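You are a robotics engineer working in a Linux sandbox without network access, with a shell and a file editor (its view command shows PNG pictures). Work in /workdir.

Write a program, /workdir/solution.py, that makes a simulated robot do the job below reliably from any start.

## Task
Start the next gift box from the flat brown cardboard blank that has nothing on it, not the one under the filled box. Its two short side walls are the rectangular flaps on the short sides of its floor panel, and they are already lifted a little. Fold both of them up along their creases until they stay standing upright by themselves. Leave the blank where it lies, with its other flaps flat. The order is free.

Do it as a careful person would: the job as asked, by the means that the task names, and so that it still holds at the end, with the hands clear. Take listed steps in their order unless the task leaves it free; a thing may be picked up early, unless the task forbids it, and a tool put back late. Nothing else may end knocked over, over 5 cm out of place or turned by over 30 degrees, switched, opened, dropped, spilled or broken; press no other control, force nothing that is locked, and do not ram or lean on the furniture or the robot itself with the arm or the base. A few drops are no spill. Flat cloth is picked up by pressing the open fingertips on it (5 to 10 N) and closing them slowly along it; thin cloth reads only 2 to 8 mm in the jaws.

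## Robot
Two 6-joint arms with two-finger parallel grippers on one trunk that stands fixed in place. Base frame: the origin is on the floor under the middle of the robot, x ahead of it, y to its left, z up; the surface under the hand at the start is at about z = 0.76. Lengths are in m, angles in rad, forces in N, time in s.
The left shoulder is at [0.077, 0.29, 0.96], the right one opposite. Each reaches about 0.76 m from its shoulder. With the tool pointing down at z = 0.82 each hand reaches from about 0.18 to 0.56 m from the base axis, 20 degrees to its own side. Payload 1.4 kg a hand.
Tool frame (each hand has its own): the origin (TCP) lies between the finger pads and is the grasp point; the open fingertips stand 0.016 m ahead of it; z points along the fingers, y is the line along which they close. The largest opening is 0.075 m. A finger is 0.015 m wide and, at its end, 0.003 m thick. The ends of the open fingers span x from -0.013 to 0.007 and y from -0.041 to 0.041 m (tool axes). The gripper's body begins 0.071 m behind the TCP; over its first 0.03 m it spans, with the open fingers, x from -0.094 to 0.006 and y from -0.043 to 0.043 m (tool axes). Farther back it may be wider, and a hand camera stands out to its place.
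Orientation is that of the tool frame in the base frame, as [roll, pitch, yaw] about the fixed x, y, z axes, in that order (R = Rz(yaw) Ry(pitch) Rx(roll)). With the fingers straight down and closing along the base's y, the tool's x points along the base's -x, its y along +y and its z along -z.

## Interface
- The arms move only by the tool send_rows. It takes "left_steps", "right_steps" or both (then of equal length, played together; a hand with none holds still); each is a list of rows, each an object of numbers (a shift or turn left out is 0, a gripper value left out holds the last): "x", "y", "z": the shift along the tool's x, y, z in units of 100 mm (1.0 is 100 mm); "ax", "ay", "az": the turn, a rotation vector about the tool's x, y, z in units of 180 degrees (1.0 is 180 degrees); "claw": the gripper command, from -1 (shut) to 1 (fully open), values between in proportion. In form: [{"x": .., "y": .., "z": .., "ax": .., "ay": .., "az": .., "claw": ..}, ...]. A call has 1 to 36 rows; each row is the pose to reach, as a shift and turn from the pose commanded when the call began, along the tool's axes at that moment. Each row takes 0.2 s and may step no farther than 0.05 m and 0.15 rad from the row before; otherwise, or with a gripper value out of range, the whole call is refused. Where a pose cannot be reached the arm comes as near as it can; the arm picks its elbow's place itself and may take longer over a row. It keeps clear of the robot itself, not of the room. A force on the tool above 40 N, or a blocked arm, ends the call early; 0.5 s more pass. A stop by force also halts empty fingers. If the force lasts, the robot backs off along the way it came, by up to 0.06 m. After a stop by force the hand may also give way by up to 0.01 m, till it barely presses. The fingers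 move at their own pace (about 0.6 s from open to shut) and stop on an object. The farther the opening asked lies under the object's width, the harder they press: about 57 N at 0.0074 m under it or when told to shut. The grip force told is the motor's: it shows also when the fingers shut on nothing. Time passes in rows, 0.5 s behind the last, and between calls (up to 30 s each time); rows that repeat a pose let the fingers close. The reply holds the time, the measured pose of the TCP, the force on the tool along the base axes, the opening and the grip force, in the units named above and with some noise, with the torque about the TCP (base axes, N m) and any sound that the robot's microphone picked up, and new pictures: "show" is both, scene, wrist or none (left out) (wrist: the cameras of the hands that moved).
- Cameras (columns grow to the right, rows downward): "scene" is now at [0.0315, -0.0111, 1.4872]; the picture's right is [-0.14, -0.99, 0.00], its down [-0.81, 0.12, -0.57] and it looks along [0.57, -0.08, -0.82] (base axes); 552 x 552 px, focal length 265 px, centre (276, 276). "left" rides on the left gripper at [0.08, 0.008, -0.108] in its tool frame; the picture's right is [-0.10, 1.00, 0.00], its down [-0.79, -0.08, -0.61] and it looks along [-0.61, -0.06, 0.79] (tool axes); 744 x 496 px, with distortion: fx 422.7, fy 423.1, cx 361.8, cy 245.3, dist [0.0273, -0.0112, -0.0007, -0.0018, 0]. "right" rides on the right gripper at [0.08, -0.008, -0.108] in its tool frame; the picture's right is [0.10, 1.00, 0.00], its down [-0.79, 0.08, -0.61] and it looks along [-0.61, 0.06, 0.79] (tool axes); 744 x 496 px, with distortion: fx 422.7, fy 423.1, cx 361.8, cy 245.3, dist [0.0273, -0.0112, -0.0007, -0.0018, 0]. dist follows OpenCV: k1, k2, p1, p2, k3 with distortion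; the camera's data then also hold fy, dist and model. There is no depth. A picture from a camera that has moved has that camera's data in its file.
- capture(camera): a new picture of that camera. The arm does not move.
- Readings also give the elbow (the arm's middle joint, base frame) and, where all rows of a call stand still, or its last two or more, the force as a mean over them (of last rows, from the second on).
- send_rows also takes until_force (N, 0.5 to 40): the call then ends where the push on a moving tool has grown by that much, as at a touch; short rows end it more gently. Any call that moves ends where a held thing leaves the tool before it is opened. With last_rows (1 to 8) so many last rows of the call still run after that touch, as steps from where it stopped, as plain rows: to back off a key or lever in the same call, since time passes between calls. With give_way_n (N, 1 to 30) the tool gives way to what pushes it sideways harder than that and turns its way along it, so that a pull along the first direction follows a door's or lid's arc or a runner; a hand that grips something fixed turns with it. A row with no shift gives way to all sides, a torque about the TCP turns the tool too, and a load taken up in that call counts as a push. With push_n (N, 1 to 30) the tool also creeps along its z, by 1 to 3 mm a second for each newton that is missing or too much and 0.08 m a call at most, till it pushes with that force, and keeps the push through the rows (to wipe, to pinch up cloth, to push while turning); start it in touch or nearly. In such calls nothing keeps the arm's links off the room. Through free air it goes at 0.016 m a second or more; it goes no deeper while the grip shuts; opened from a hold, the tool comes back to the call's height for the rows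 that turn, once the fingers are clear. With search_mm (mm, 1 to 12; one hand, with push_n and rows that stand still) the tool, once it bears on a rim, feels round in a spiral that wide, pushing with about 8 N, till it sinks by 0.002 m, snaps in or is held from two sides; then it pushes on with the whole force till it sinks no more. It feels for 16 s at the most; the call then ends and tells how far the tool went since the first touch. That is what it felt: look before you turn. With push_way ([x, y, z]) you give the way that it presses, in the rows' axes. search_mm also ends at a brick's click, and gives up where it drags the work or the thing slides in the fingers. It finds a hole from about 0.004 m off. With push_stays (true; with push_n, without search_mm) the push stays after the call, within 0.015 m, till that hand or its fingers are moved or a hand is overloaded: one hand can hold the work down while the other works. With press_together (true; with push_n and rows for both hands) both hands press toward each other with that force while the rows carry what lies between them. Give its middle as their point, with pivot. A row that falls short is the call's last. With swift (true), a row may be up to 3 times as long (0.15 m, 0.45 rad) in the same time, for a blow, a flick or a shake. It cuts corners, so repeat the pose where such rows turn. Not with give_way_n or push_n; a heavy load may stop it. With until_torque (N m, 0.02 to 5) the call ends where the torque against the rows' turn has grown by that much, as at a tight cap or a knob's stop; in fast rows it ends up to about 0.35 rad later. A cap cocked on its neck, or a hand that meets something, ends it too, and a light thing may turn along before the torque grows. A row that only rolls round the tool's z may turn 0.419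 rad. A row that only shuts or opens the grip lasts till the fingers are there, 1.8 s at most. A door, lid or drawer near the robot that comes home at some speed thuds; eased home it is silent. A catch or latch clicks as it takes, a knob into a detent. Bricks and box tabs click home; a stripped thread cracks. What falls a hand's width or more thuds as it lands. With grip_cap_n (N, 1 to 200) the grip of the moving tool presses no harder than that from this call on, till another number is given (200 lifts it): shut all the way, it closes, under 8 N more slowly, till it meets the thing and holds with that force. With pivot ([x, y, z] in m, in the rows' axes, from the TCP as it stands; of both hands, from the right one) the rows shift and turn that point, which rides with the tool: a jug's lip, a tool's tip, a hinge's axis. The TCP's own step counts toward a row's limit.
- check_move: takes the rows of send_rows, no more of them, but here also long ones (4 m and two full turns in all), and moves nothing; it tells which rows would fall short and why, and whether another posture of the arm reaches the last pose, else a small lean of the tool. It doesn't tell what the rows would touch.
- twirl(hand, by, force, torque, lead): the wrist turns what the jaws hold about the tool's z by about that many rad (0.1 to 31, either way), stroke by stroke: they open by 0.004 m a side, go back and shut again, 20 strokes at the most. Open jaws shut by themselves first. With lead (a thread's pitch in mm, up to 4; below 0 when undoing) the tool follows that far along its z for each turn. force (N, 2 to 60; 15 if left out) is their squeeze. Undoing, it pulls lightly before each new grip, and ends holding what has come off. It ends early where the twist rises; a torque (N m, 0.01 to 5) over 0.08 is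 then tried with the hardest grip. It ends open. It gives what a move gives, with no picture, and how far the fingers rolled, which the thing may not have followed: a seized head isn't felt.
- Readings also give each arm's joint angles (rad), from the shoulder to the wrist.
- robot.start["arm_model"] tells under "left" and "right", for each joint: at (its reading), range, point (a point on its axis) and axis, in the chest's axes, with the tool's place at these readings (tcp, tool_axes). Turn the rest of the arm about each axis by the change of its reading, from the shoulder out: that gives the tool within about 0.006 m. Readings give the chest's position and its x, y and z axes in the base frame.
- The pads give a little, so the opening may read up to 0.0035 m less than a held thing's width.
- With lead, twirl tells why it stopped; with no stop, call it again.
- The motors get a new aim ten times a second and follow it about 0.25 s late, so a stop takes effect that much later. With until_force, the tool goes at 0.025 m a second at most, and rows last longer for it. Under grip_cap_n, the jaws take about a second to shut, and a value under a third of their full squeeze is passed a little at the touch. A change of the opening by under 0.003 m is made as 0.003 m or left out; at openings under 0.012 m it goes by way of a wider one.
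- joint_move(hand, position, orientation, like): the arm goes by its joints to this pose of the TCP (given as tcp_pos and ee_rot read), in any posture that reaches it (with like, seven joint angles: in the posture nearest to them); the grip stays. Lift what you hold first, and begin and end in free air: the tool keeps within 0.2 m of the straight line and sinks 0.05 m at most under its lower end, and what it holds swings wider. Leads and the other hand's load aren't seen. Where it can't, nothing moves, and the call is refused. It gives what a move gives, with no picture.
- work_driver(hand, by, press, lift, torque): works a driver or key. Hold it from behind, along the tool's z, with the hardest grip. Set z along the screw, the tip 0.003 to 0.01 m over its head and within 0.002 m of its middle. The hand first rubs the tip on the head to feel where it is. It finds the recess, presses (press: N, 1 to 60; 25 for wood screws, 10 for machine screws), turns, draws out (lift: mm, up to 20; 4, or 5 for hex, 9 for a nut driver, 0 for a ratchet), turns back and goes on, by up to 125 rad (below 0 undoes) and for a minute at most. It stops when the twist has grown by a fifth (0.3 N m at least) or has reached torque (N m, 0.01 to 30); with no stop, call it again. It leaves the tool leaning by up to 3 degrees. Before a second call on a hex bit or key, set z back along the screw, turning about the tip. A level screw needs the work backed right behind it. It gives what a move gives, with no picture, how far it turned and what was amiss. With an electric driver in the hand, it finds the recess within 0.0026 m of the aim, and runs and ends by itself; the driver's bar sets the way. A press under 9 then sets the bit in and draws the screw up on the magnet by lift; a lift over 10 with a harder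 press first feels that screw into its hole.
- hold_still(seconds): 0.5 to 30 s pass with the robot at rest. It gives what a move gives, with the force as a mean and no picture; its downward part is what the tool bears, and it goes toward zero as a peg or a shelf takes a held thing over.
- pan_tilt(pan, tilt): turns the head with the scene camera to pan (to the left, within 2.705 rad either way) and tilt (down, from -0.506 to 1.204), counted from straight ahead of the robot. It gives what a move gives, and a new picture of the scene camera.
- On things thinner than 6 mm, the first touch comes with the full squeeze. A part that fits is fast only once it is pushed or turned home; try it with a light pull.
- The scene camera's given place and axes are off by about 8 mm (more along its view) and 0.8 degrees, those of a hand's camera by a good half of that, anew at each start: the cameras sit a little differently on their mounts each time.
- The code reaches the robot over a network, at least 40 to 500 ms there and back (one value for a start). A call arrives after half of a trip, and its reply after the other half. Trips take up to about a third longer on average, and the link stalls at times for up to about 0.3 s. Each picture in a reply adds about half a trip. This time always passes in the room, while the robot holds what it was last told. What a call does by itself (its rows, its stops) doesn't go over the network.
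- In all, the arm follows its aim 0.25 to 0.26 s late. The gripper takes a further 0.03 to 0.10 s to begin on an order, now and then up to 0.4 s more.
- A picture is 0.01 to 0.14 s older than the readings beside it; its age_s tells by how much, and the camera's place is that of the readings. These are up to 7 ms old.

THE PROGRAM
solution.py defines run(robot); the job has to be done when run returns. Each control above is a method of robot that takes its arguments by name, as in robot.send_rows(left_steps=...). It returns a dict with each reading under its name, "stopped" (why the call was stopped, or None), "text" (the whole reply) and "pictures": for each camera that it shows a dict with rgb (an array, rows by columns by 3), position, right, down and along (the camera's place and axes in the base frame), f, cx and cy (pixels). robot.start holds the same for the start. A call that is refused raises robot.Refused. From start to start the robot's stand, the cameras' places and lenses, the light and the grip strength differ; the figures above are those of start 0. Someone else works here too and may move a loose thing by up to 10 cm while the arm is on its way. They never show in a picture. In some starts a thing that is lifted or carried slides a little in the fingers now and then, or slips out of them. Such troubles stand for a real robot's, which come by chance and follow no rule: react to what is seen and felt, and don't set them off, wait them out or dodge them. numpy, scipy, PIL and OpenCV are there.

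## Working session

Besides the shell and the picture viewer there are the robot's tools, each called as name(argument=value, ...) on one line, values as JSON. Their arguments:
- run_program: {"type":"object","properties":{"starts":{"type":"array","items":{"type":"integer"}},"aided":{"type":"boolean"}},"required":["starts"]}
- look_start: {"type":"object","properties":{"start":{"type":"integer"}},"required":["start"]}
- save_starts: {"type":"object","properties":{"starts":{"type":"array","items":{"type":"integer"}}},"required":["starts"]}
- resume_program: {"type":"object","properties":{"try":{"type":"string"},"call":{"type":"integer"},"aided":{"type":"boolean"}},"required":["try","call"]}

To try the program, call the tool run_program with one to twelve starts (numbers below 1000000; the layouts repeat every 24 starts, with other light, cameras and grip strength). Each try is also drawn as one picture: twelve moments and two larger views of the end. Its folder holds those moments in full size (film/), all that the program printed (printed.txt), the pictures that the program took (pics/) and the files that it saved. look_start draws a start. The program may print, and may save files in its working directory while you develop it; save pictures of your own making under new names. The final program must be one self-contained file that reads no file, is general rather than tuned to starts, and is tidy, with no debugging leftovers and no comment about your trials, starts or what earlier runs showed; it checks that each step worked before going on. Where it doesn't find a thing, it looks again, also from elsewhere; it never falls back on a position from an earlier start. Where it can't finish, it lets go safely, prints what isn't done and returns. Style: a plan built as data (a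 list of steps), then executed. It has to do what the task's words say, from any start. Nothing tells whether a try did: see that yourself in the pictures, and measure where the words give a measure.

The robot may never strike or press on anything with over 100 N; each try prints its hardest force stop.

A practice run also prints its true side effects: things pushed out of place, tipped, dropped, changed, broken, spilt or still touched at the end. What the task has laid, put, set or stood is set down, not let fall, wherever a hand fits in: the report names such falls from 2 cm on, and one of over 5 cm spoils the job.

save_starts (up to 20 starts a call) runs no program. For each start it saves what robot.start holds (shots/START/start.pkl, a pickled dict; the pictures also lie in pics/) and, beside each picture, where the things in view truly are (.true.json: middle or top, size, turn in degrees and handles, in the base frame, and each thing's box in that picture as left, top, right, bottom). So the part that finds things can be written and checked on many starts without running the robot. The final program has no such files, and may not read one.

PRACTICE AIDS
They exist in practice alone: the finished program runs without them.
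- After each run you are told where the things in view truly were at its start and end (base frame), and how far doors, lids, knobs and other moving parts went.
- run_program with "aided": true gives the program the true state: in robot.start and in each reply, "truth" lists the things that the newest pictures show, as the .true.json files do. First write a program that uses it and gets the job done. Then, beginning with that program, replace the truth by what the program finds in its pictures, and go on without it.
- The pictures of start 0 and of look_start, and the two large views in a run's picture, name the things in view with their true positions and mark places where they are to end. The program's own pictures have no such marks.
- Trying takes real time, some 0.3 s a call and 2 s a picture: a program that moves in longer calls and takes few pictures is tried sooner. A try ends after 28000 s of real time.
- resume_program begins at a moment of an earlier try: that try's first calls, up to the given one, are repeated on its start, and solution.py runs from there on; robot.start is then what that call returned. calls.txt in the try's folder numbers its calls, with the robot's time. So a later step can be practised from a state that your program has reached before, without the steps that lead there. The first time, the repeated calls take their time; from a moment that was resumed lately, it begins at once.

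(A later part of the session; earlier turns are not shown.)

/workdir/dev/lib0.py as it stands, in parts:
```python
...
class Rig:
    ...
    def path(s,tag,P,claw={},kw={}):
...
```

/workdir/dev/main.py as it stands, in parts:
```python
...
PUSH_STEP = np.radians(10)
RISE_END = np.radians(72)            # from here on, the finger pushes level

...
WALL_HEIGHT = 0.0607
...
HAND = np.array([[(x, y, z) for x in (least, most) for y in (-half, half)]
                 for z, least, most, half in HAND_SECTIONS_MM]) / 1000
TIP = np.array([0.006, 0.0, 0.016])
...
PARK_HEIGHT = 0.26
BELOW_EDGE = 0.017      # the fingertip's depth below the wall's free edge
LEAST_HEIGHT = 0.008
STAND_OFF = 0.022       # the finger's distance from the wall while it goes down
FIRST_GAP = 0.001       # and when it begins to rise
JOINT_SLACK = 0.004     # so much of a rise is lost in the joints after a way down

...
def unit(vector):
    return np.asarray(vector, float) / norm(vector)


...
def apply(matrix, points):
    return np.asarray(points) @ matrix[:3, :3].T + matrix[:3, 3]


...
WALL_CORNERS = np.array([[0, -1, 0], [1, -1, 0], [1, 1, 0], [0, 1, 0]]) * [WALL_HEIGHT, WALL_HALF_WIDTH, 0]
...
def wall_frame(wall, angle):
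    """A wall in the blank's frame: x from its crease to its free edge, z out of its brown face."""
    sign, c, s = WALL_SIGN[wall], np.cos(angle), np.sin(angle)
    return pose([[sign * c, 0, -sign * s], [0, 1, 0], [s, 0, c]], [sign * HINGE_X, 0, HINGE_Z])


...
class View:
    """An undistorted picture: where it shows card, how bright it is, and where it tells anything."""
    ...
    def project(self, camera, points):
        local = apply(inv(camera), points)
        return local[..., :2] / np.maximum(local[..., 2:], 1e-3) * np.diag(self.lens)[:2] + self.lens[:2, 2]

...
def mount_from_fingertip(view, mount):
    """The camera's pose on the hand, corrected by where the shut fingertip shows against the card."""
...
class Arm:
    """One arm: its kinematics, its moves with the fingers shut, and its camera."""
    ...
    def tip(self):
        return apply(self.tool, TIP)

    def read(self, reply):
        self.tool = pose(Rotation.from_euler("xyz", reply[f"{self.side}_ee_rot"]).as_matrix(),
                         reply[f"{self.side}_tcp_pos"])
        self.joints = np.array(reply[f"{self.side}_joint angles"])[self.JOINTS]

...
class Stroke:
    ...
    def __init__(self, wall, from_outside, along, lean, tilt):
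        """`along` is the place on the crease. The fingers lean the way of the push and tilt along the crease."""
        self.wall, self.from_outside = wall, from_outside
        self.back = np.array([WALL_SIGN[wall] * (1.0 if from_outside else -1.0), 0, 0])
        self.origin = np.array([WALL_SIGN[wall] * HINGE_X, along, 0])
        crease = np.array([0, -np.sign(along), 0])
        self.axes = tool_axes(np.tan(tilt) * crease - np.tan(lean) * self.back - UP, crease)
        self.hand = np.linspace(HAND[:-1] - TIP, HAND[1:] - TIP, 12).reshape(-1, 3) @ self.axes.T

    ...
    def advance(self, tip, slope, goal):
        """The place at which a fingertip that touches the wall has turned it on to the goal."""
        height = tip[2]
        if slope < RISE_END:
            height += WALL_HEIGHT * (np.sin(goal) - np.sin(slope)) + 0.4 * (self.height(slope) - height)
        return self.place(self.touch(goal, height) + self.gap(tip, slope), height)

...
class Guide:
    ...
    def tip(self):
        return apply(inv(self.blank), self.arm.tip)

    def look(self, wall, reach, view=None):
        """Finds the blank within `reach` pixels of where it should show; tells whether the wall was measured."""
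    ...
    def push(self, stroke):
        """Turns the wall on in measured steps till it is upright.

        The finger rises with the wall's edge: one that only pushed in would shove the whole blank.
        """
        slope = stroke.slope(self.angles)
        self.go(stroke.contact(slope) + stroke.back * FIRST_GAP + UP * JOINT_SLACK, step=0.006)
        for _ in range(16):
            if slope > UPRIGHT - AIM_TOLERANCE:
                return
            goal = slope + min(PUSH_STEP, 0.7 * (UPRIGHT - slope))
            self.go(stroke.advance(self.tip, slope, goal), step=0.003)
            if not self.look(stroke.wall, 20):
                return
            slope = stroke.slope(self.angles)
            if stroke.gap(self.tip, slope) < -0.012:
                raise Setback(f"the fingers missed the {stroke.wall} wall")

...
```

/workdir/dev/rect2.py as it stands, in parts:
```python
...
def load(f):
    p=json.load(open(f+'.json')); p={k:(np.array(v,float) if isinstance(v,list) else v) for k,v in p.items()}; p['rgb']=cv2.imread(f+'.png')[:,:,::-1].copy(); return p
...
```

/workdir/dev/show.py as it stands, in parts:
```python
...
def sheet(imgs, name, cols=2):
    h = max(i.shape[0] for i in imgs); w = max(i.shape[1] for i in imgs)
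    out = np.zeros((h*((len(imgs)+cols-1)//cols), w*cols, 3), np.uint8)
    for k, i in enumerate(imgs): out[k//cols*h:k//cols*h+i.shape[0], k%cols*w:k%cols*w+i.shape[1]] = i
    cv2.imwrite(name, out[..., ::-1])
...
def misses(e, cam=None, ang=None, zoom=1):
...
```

```bash
cd /workdir && sed -n 1,200p runs/013_start22/printed.txt | grep -v " go to" | sed -n 7,14p | cut -c1-200; cat dev/show.py
```

```text
  #4 t=24 r hits=203 1.00 ang=[28.5 30.3] sd=[2.2 0.4] d=2mm/0.5 TRUE L=30.0 R=30.0 [0.467, 0.014] -45.0 tip=[163.7 -41.1  14.1] lag=[ 1.3  0.8 -5.7] elb=69 skew=3.7
  #5 t=29 r hits=229 0.98 ang=[30.3 34.7] sd=[1.  0.6] d=3mm/0.3 TRUE L=30.0 R=35.0 [0.467, 0.014] -45.0 tip=[135.2 -40.8  15.4] lag=[1.  1.2 6.2] elb=76 skew=3.8
  #6 t=31 r hits=199 0.97 ang=[30.1 42.1] sd=[ 0.9 11.4] d=0mm/0.1 TRUE L=30.0 R=42.1 [0.466, 0.015] -45.0 tip=[131.5 -38.4  24.9] lag=[-1.   1.   5.4] elb=77 skew=3.8
  #7 t=39 r hits=460 1.00 ang=[30.5 42.4] sd=[1.6 1. ] d=13mm/3.7 TRUE L=30.0 R=42.9 [0.466, 0.015] -45.0 tip=[  42.7 -129.8  171.8] lag=[-1.7 -1.9  2.1] elb=72 skew=5.0
  stroke right right out=True along=-0.04 lean=25 tilt=40 entry=[155.9 -40.   23.9]
  #8 t=43 r hits=358 0.99 ang=[29.2 41.9] sd=[0.9 0.6] d=16mm/4.2 TRUE L=30.0 R=42.9 [0.466, 0.015] -45.0 tip=[ 184.5 -101.2  113.7] lag=[ 1.   0.1 -5. ] elb=73 skew=4.1
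  #9 t=45 r hits=250 1.00 ang=[29.4 42.1] sd=[0.8 0.6] d=2mm/0.5 TRUE L=30.0 R=42.9 [0.466, 0.015] -45.0 tip=[172.7 -64.4  56.4] lag=[-1.8 -0.6 -8.1] elb=73 skew=3.9
  #10 t=48 r hits=210 0.99 ang=[29.3 42.3] sd=[2.  0.6] d=2mm/0.4 TRUE L=30.0 R=42.9 [0.466, 0.015] -45.0 tip=[155.7 -43.8  22.3] lag=[ 0.1  0.2 -6.2] elb=74 skew=3.9
import sys, pickle, cv2, numpy as np
sys.path.insert(0, '/workdir/dev')
import main as M
def overlay(e, fit=None, card=False):
    v = M.View(e['pic'])
    img = cv2.undistort(np.array(e['pic']['rgb'], np.uint8), v.lens, np.array(e['pic'].get('dist', np.zeros(5)), float)).copy()
    if card: img = np.dstack([v.card*255]*3).astype(np.uint8).copy()
    img[~e['known']] = (img[~e['known']]*0.5 + np.array([60,0,60])).astype(np.uint8)
    for cam, ang, col in ((e['guess'], e['a0'], (255,0,0)), (fit.camera if fit else e['camera'], fit.angles if fit else e['angles'], (0,255,0))):
        p = M.marks(ang)[0]; ok = M.apply(M.inv(cam), p)[:,2] > 0.02
        for x, y in v.project(cam, p[ok]):
            if abs(x) < 5000 and abs(y) < 5000: cv2.circle(img, (int(round(x)), int(round(y))), 1, col, -1)
    return img
def sheet(imgs, name, cols=2):
    h = max(i.shape[0] for i in imgs); w = max(i.shape[1] for i in imgs)
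    out = np.zeros((h*((len(imgs)+cols-1)//cols), w*cols, 3), np.uint8)
    for k, i in enumerate(imgs): out[k//cols*h:k//cols*h+i.shape[0], k%cols*w:k%cols*w+i.shape[1]] = i
    cv2.imwrite(name, out[..., ::-1])
if __name__ == '__main__':
    imgs = []
    for a in sys.argv[2:]:
        run, k = a.split(':'); card = k.endswith('c'); k = int(k.rstrip('c'))
        L = pickle.load(open(f'/workdir/runs/{run}/log.pkl', 'rb'))
        imgs.append(overlay(L[k], card=card))
    sheet(imgs, sys.argv[1])
def misses(e, cam=None, ang=None, zoom=1):
    v = M.View(e['pic']); v.known = e['known'].astype(np.float32)
    cam = e['camera'] if cam is None else cam; ang = ang or e['angles']
    img = cv2.undistort(np.array(e['pic']['rgb'], np.uint8), v.lens, np.array(e['pic'].get('dist', np.zeros(5)), float)).copy()
    img = cv2.resize(img, None, fx=zoom, fy=zoom, interpolation=cv2.INTER_CUBIC)
    chosen, normals, found, good = M.match_edges(v, cam, ang, 3)
    p = v.project(cam, M.marks(ang)[0][chosen]); err = ((p-found)*normals).sum(1)
    for (x, y), g, r in zip(p, good, err):
        cv2.circle(img, (int(round((x+.5)*zoom-.5)), int(round((y+.5)*zoom-.5))), 2 if not (g and abs(r)<2) else 1, (0,255,0) if g and abs(r)<2 else (255,0,0) if not g else (255,255,0), -1)
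    return img
```

```bash
cd /workdir && cat > dev/hand.py <<'EOF'
import sys, pickle, cv2, numpy as np, re
sys.path.insert(0,'/workdir/dev')
import main as M, show as S
out=[]
for a in sys.argv[2:]:
    run,k=a.split(':'); L=pickle.load(open(f'/workdir/runs/{run}/log.pkl','rb')); e=L[int(k)]
    v=M.View(e['pic']); z=3
    img=S.misses(e,zoom=z)
    cx,cy=int(362*z),int(250*z)
    out.append(img[cy-380:cy+380,cx-380:cx+380])
S.sheet(out,sys.argv[1],cols=2)
EOF
python dev/hand.py dev/v.png 013_start22:6 013_start22:22 013_start22:29 013_start22:18; grep -n "#18 " runs/013_start22/printed.txt | cut -c1-200
```

```text
39:  #18 t=79 l hits=561 1.00 ang=[29.6 85.2] sd=[0.4 6. ] d=22mm/3.1 TRUE L=29.9 R=89.6 [0.465, 0.015] -45.0 tip=[-164.6   11.3  179.7] lag=[ 1.3 -2.   0.7] elb=79 skew=3.1
```

View /workdir/dev/v.png

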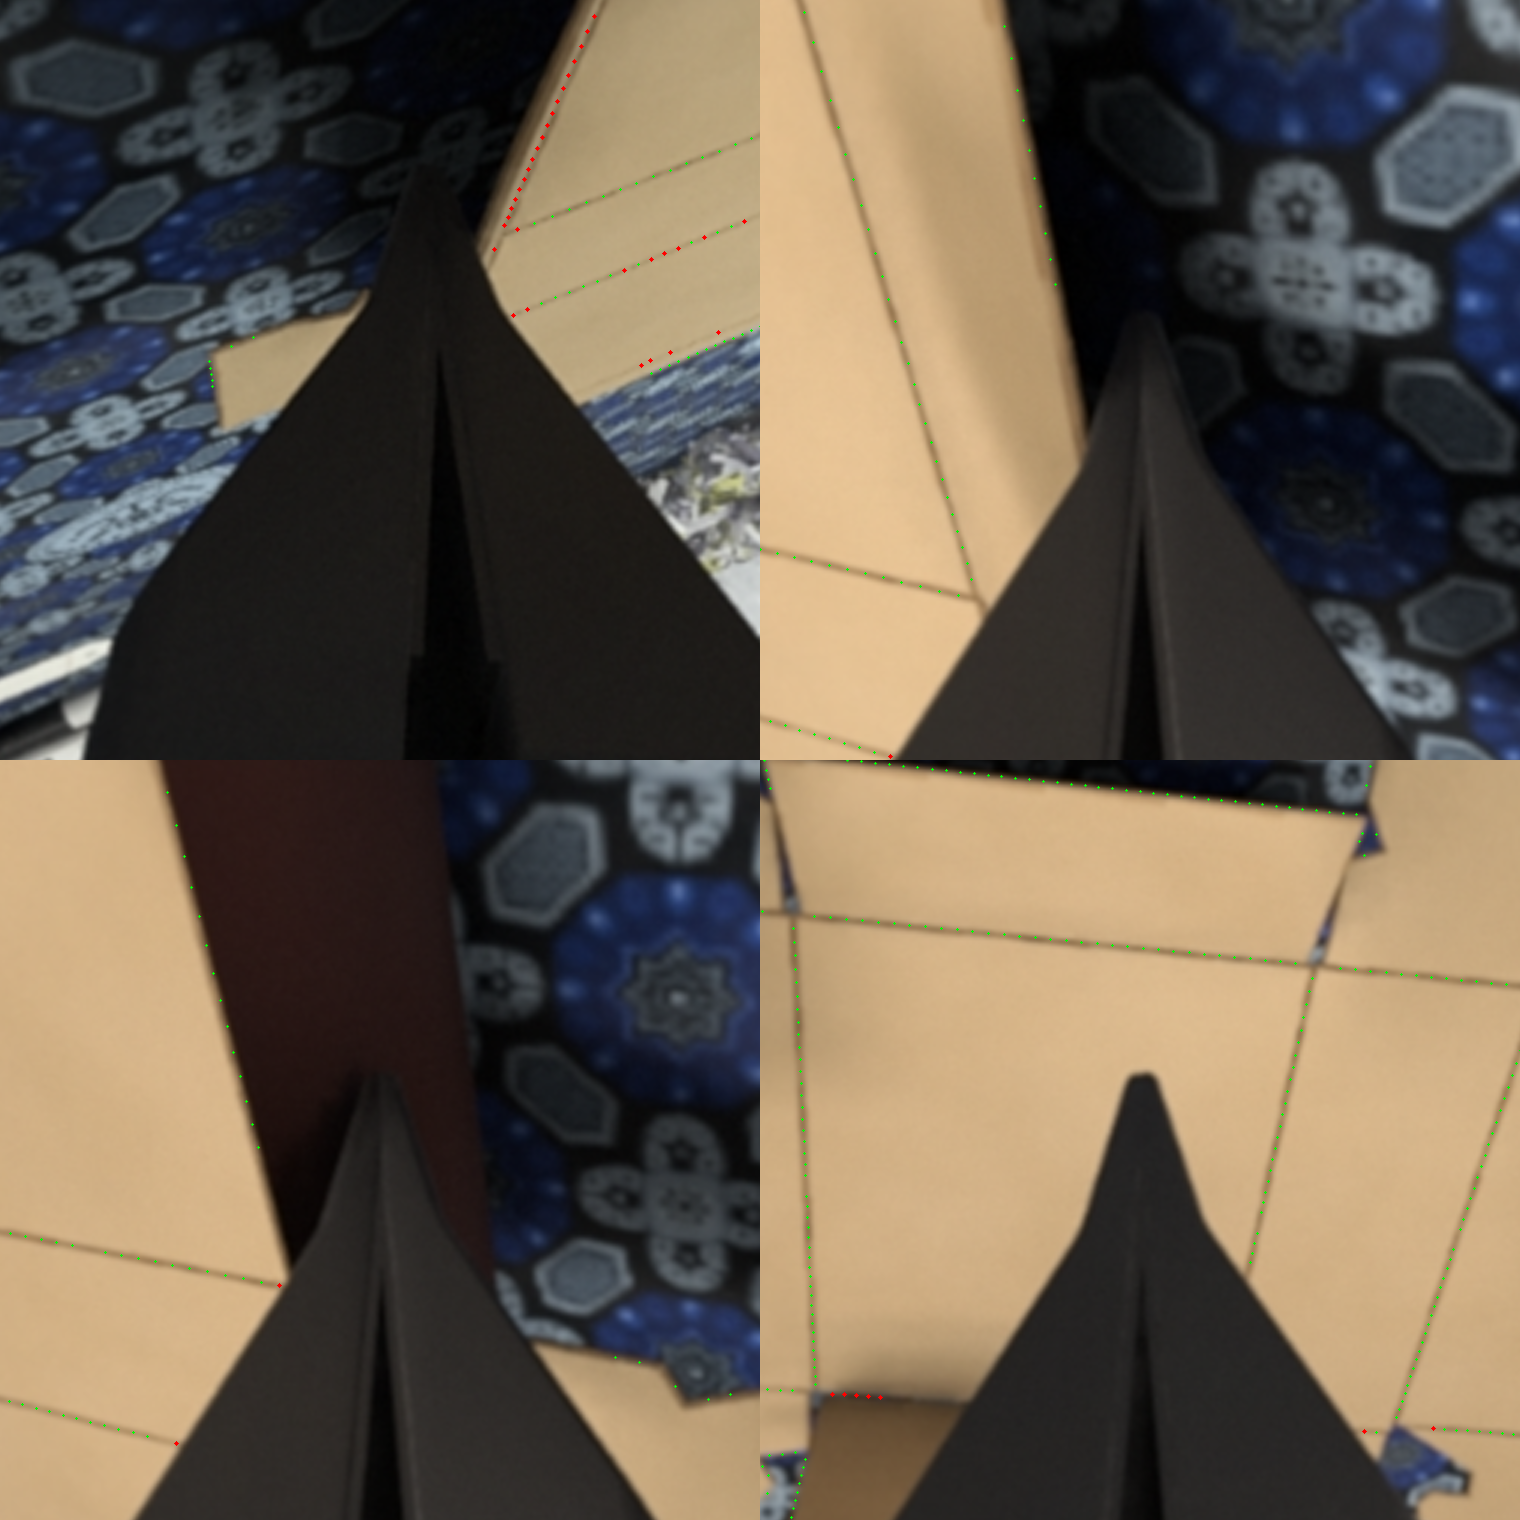

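```bash
cd /workdir && cat > dev/hand.py <<'EOF'
import sys, pickle, cv2, numpy as np, re
sys.path.insert(0,'/workdir/dev')
import main as M, show as S
np.set_printoptions(precision=1, suppress=True, linewidth=200)
def load(run):
    L=pickle.load(open(f'/workdir/runs/{run}/log.pkl','rb')); n=run.split('start')[1]
    class R: start=pickle.load(open(f'/workdir/shots/{n}/start.pkl','rb'))
    arms={s:M.Arm(R,s) for s in('left','right')}
    first={}
    for k,e in enumerate(L):
        if len(e['walls'])==1 and e['walls'][0] not in first:
            w=e['walls'][0]; first[w]=k; arms[w].true_mount=M.mount_from_fingertip(M.View(e['pic']),arms[w].given_mount)
    return L,arms,first
if __name__=='__main__':
  out=[]
  for run in sys.argv[2:]:
    L,arms,first=load(run)
    for w,k in first.items():
        e=L[k]; v=M.View(e['pic']); z=3; img=S.misses(e,zoom=z); m=arms[w].mount
        for piece in zip(M.HAND,M.HAND[1:]):
            px=(v.project(m,np.concatenate(piece))+.5)*z-.5
            cv2.polylines(img,[cv2.convexHull(px.astype(np.int32))],True,(0,255,255),1)
        cx,cy=int(362*z),int(290*z); out.append(img[cy-300:cy+300,cx-250:cx+250])
        print(run,w,'f',round(e['pic']['f']),'shift',(m-arms[w].given_mount)[:3,3]*1e3)
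        for e in L[k:]:
            if e['walls']!=[w]: continue
            tool=e['camera']@M.inv(m); tip=M.apply(tool,M.TIP)
            if tip[2]>0.05 or e['angles'][w]<np.radians(32): continue
            ed=M.apply(M.inv(tool)@M.wall_frame(w,e['angles'][w]),M.WALL_CORNERS[1:3]); d=M.unit(ed[1]-ed[0])
            at=lambda x:(ed[0]+d*(x-ed[0,0])/d[0])[1:]*1e3
            print('   ',round(np.degrees(e['angles'][w])),'edge (y,z) at x=7:',at(0.007),'at x=-20:',at(-0.02))
  S.sheet(out,sys.argv[1],cols=3)
EOF
python dev/hand.py dev/v.png 013_start22 013_start9 012_start3
```

```text
013_start22 right f 423 shift [-5.7 -4.2 -2.9]
    35 edge (y,z) at x=7: [ 5.2 -6.1] at x=-20: [ 5.1 11.9]
    42 edge (y,z) at x=7: [ 4.7 -2.1] at x=-20: [ 4.5 16.1]
    42 edge (y,z) at x=7: [27.7  8.4] at x=-20: [27.2 27.1]
    47 edge (y,z) at x=7: [ 6.1 -9.3] at x=-20: [5.9 8.7]
    56 edge (y,z) at x=7: [ 5.2 -4. ] at x=-20: [ 5. 14.]
    66 edge (y,z) at x=7: [ 5.  -2.7] at x=-20: [ 4.9 15.1]
    75 edge (y,z) at x=7: [ 5.7 -3. ] at x=-20: [ 5.6 14.7]
    84 edge (y,z) at x=7: [ 9.  -4.3] at x=-20: [ 8.9 13.4]
    89 edge (y,z) at x=7: [10.2 -3.2] at x=-20: [10.1 14.5]
013_start22 left f 423 shift [ 9.8 -0.6  6.3]
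    35 edge (y,z) at x=7: [-7.3  5.8] at x=-20: [-6.6  5.7]
    41 edge (y,z) at x=7: [-7.6  6.1] at x=-20: [-6.6  5.9]
    49 edge (y,z) at x=7: [-7.8  5.9] at x=-20: [-6.7  5.7]
    61 edge (y,z) at x=7: [-7.7  6.1] at x=-20: [-6.5  6. ]
    72 edge (y,z) at x=7: [-8.  5.] at x=-20: [-6.9  4.8]
    79 edge (y,z) at x=7: [-8.4  3.5] at x=-20: [-7.2  3.4]
    87 edge (y,z) at x=7: [-12.1   3.8] at x=-20: [-10.9   3.7]
    90 edge (y,z) at x=7: [-13.1   4.2] at x=-20: [-11.9   4. ]
013_start9 right f 423 shift [ 0.3 -4.2  0.5]
    33 edge (y,z) at x=7: [ 4.1 -3. ] at x=-20: [ 4.6 14.3]
    41 edge (y,z) at x=7: [3.7 1.4] at x=-20: [ 4.1 18.8]
    50 edge (y,z) at x=7: [4.3 0.5] at x=-20: [ 4.6 17.5]
    59 edge (y,z) at x=7: [ 4.6 -0.2] at x=-20: [ 4.8 16.5]
    69 edge (y,z) at x=7: [ 4.9 -1. ] at x=-20: [ 5.1 15.8]
    77 edge (y,z) at x=7: [ 5.3 -0.8] at x=-20: [ 5.6 15.9]
    86 edge (y,z) at x=7: [ 7.4 -0.3] at x=-20: [ 7.7 16.4]
    88 edge (y,z) at x=7: [7.9 0.1] at x=-20: [ 8.2 16.8]
    90 edge (y,z) at x=7: [8.3 0.4] at x=-20: [ 8.6 17. ]
013_start9 left f 423 shift [-2.5 -0.8 -1.5]
    34 edge (y,z) at x=7: [-6.9  3.5] at x=-20: [-6.3  3.6]
    43 edge (y,z) at x=7: [-7.1  3.7] at x=-20: [-6.3  3.8]
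    53 edge (y,z) at x=7: [-7.3  2.5] at x=-20: [-6.5  2.5]
    64 edge (y,z) at x=7: [-7.2  2.7] at x=-20: [-6.5  2.8]
    75 edge (y,z) at x=7: [-7.3  6. ] at x=-20: [-6.5  6.2]
    87 edge (y,z) at x=7: [-11.9   6.4] at x=-20: [-11.    6.6]
    91 edge (y,z) at x=7: [-12.8   7.3] at x=-20: [-11.9   7.5]
012_start3 right f 423 shift [-0.4  0.4 -0.3]
    32 edge (y,z) at x=7: [4.1 5.2] at x=-20: [ 4.1 24.3]
    44 edge (y,z) at x=7: [3.9 7.9] at x=-20: [ 2.9 26.3]
    71 edge (y,z) at x=7: [ 6.2 -3.3] at x=-20: [ 5.1 15. ]
    82 edge (y,z) at x=7: [ 6.5 -5.4] at x=-20: [ 5.4 12.9]
    86 edge (y,z) at x=7: [ 6.9 -5.4] at x=-20: [ 5.7 12.9]
    90 edge (y,z) at x=7: [ 8.3 -5.9] at x=-20: [ 7.1 12.4]
012_start3 left f 423 shift [-0.5 -1.1 -0.3]
    56 edge (y,z) at x=7: [-3.7  1. ] at x=-20: [-6.8  1.6]
    73 edge (y,z) at x=7: [-4.7  3.4] at x=-20: [-7.7  4.2]
    86 edge (y,z) at x=7: [-6.6  4.9] at x=-20: [-9.5  5.7]
    88 edge (y,z) at x=7: [-6.9  5.2] at x=-20: [-9.9  6. ]
    89 edge (y,z) at x=7: [-7.   5.5] at x=-20: [-10.    6.4]
```

View /workdir/dev/v.png

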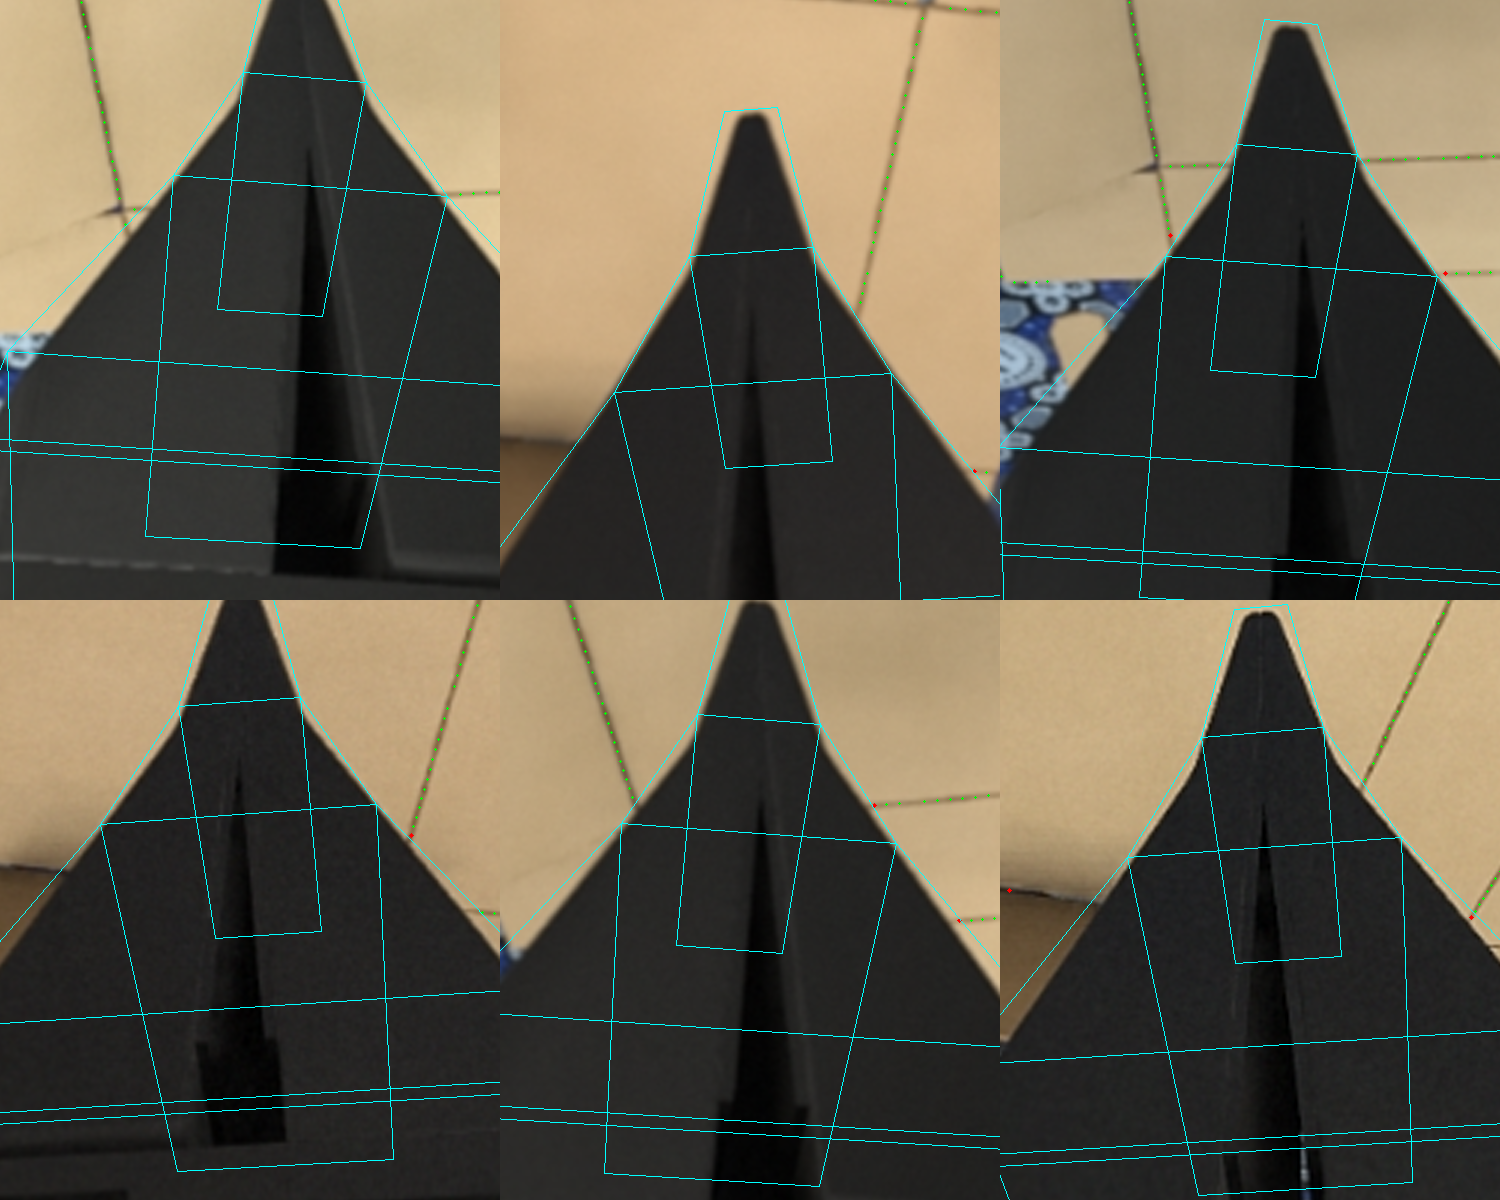

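```bash
cd /workdir && python - <<'EOF'
p='dev/main.py'; s=open(p).read()
s=s.replace("HAND[1:] - TIP, 12)","HAND[1:] - TIP, 80)")
s=s.replace('''        height = tip[2]
        if slope < RISE_END:
            height += WALL_HEIGHT * (np.sin(goal) - np.sin(slope)) + 0.4 * (self.height(slope) - height)
''','''        rise = WALL_HEIGHT * (np.sin(min(goal, RISE_END)) - np.sin(min(slope, RISE_END)))
        height = np.clip(WALL_HEIGHT * np.sin(goal) - LEAST_BELOW_EDGE, tip[2], tip[2] + rise)
''')
s=s.replace('''            if not self.look(stroke.wall, 20):
                return
            slope = stroke.slope(self.angles)
''','''            slope = stroke.slope(self.angles) if self.look(stroke.wall, 20) else goal
''')
s=s.replace("RISE_END = np.radians(72) ","RISE_END = np.radians(62) ")
s=s.replace('''BELOW_EDGE = 0.017      # the fingertip's depth below the wall's free edge
''','''BELOW_EDGE = 0.018      # the fingertip's depth below the wall's free edge
LEAST_BELOW_EDGE = 0.011
''')
s=s.replace("FIRST_GAP = 0.001 ","FIRST_GAP = 0.003 ")
s=s.replace("JOINT_SLACK = 0.004 ","JOINT_SLACK = 0.005 ")
open(p,'w').write(s)
EOF
cat dev/main.py dev/tail.py > solution.py; python -c "import ast;ast.parse(open('/workdir/solution.py').read())"
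```

```text
(no output)
```

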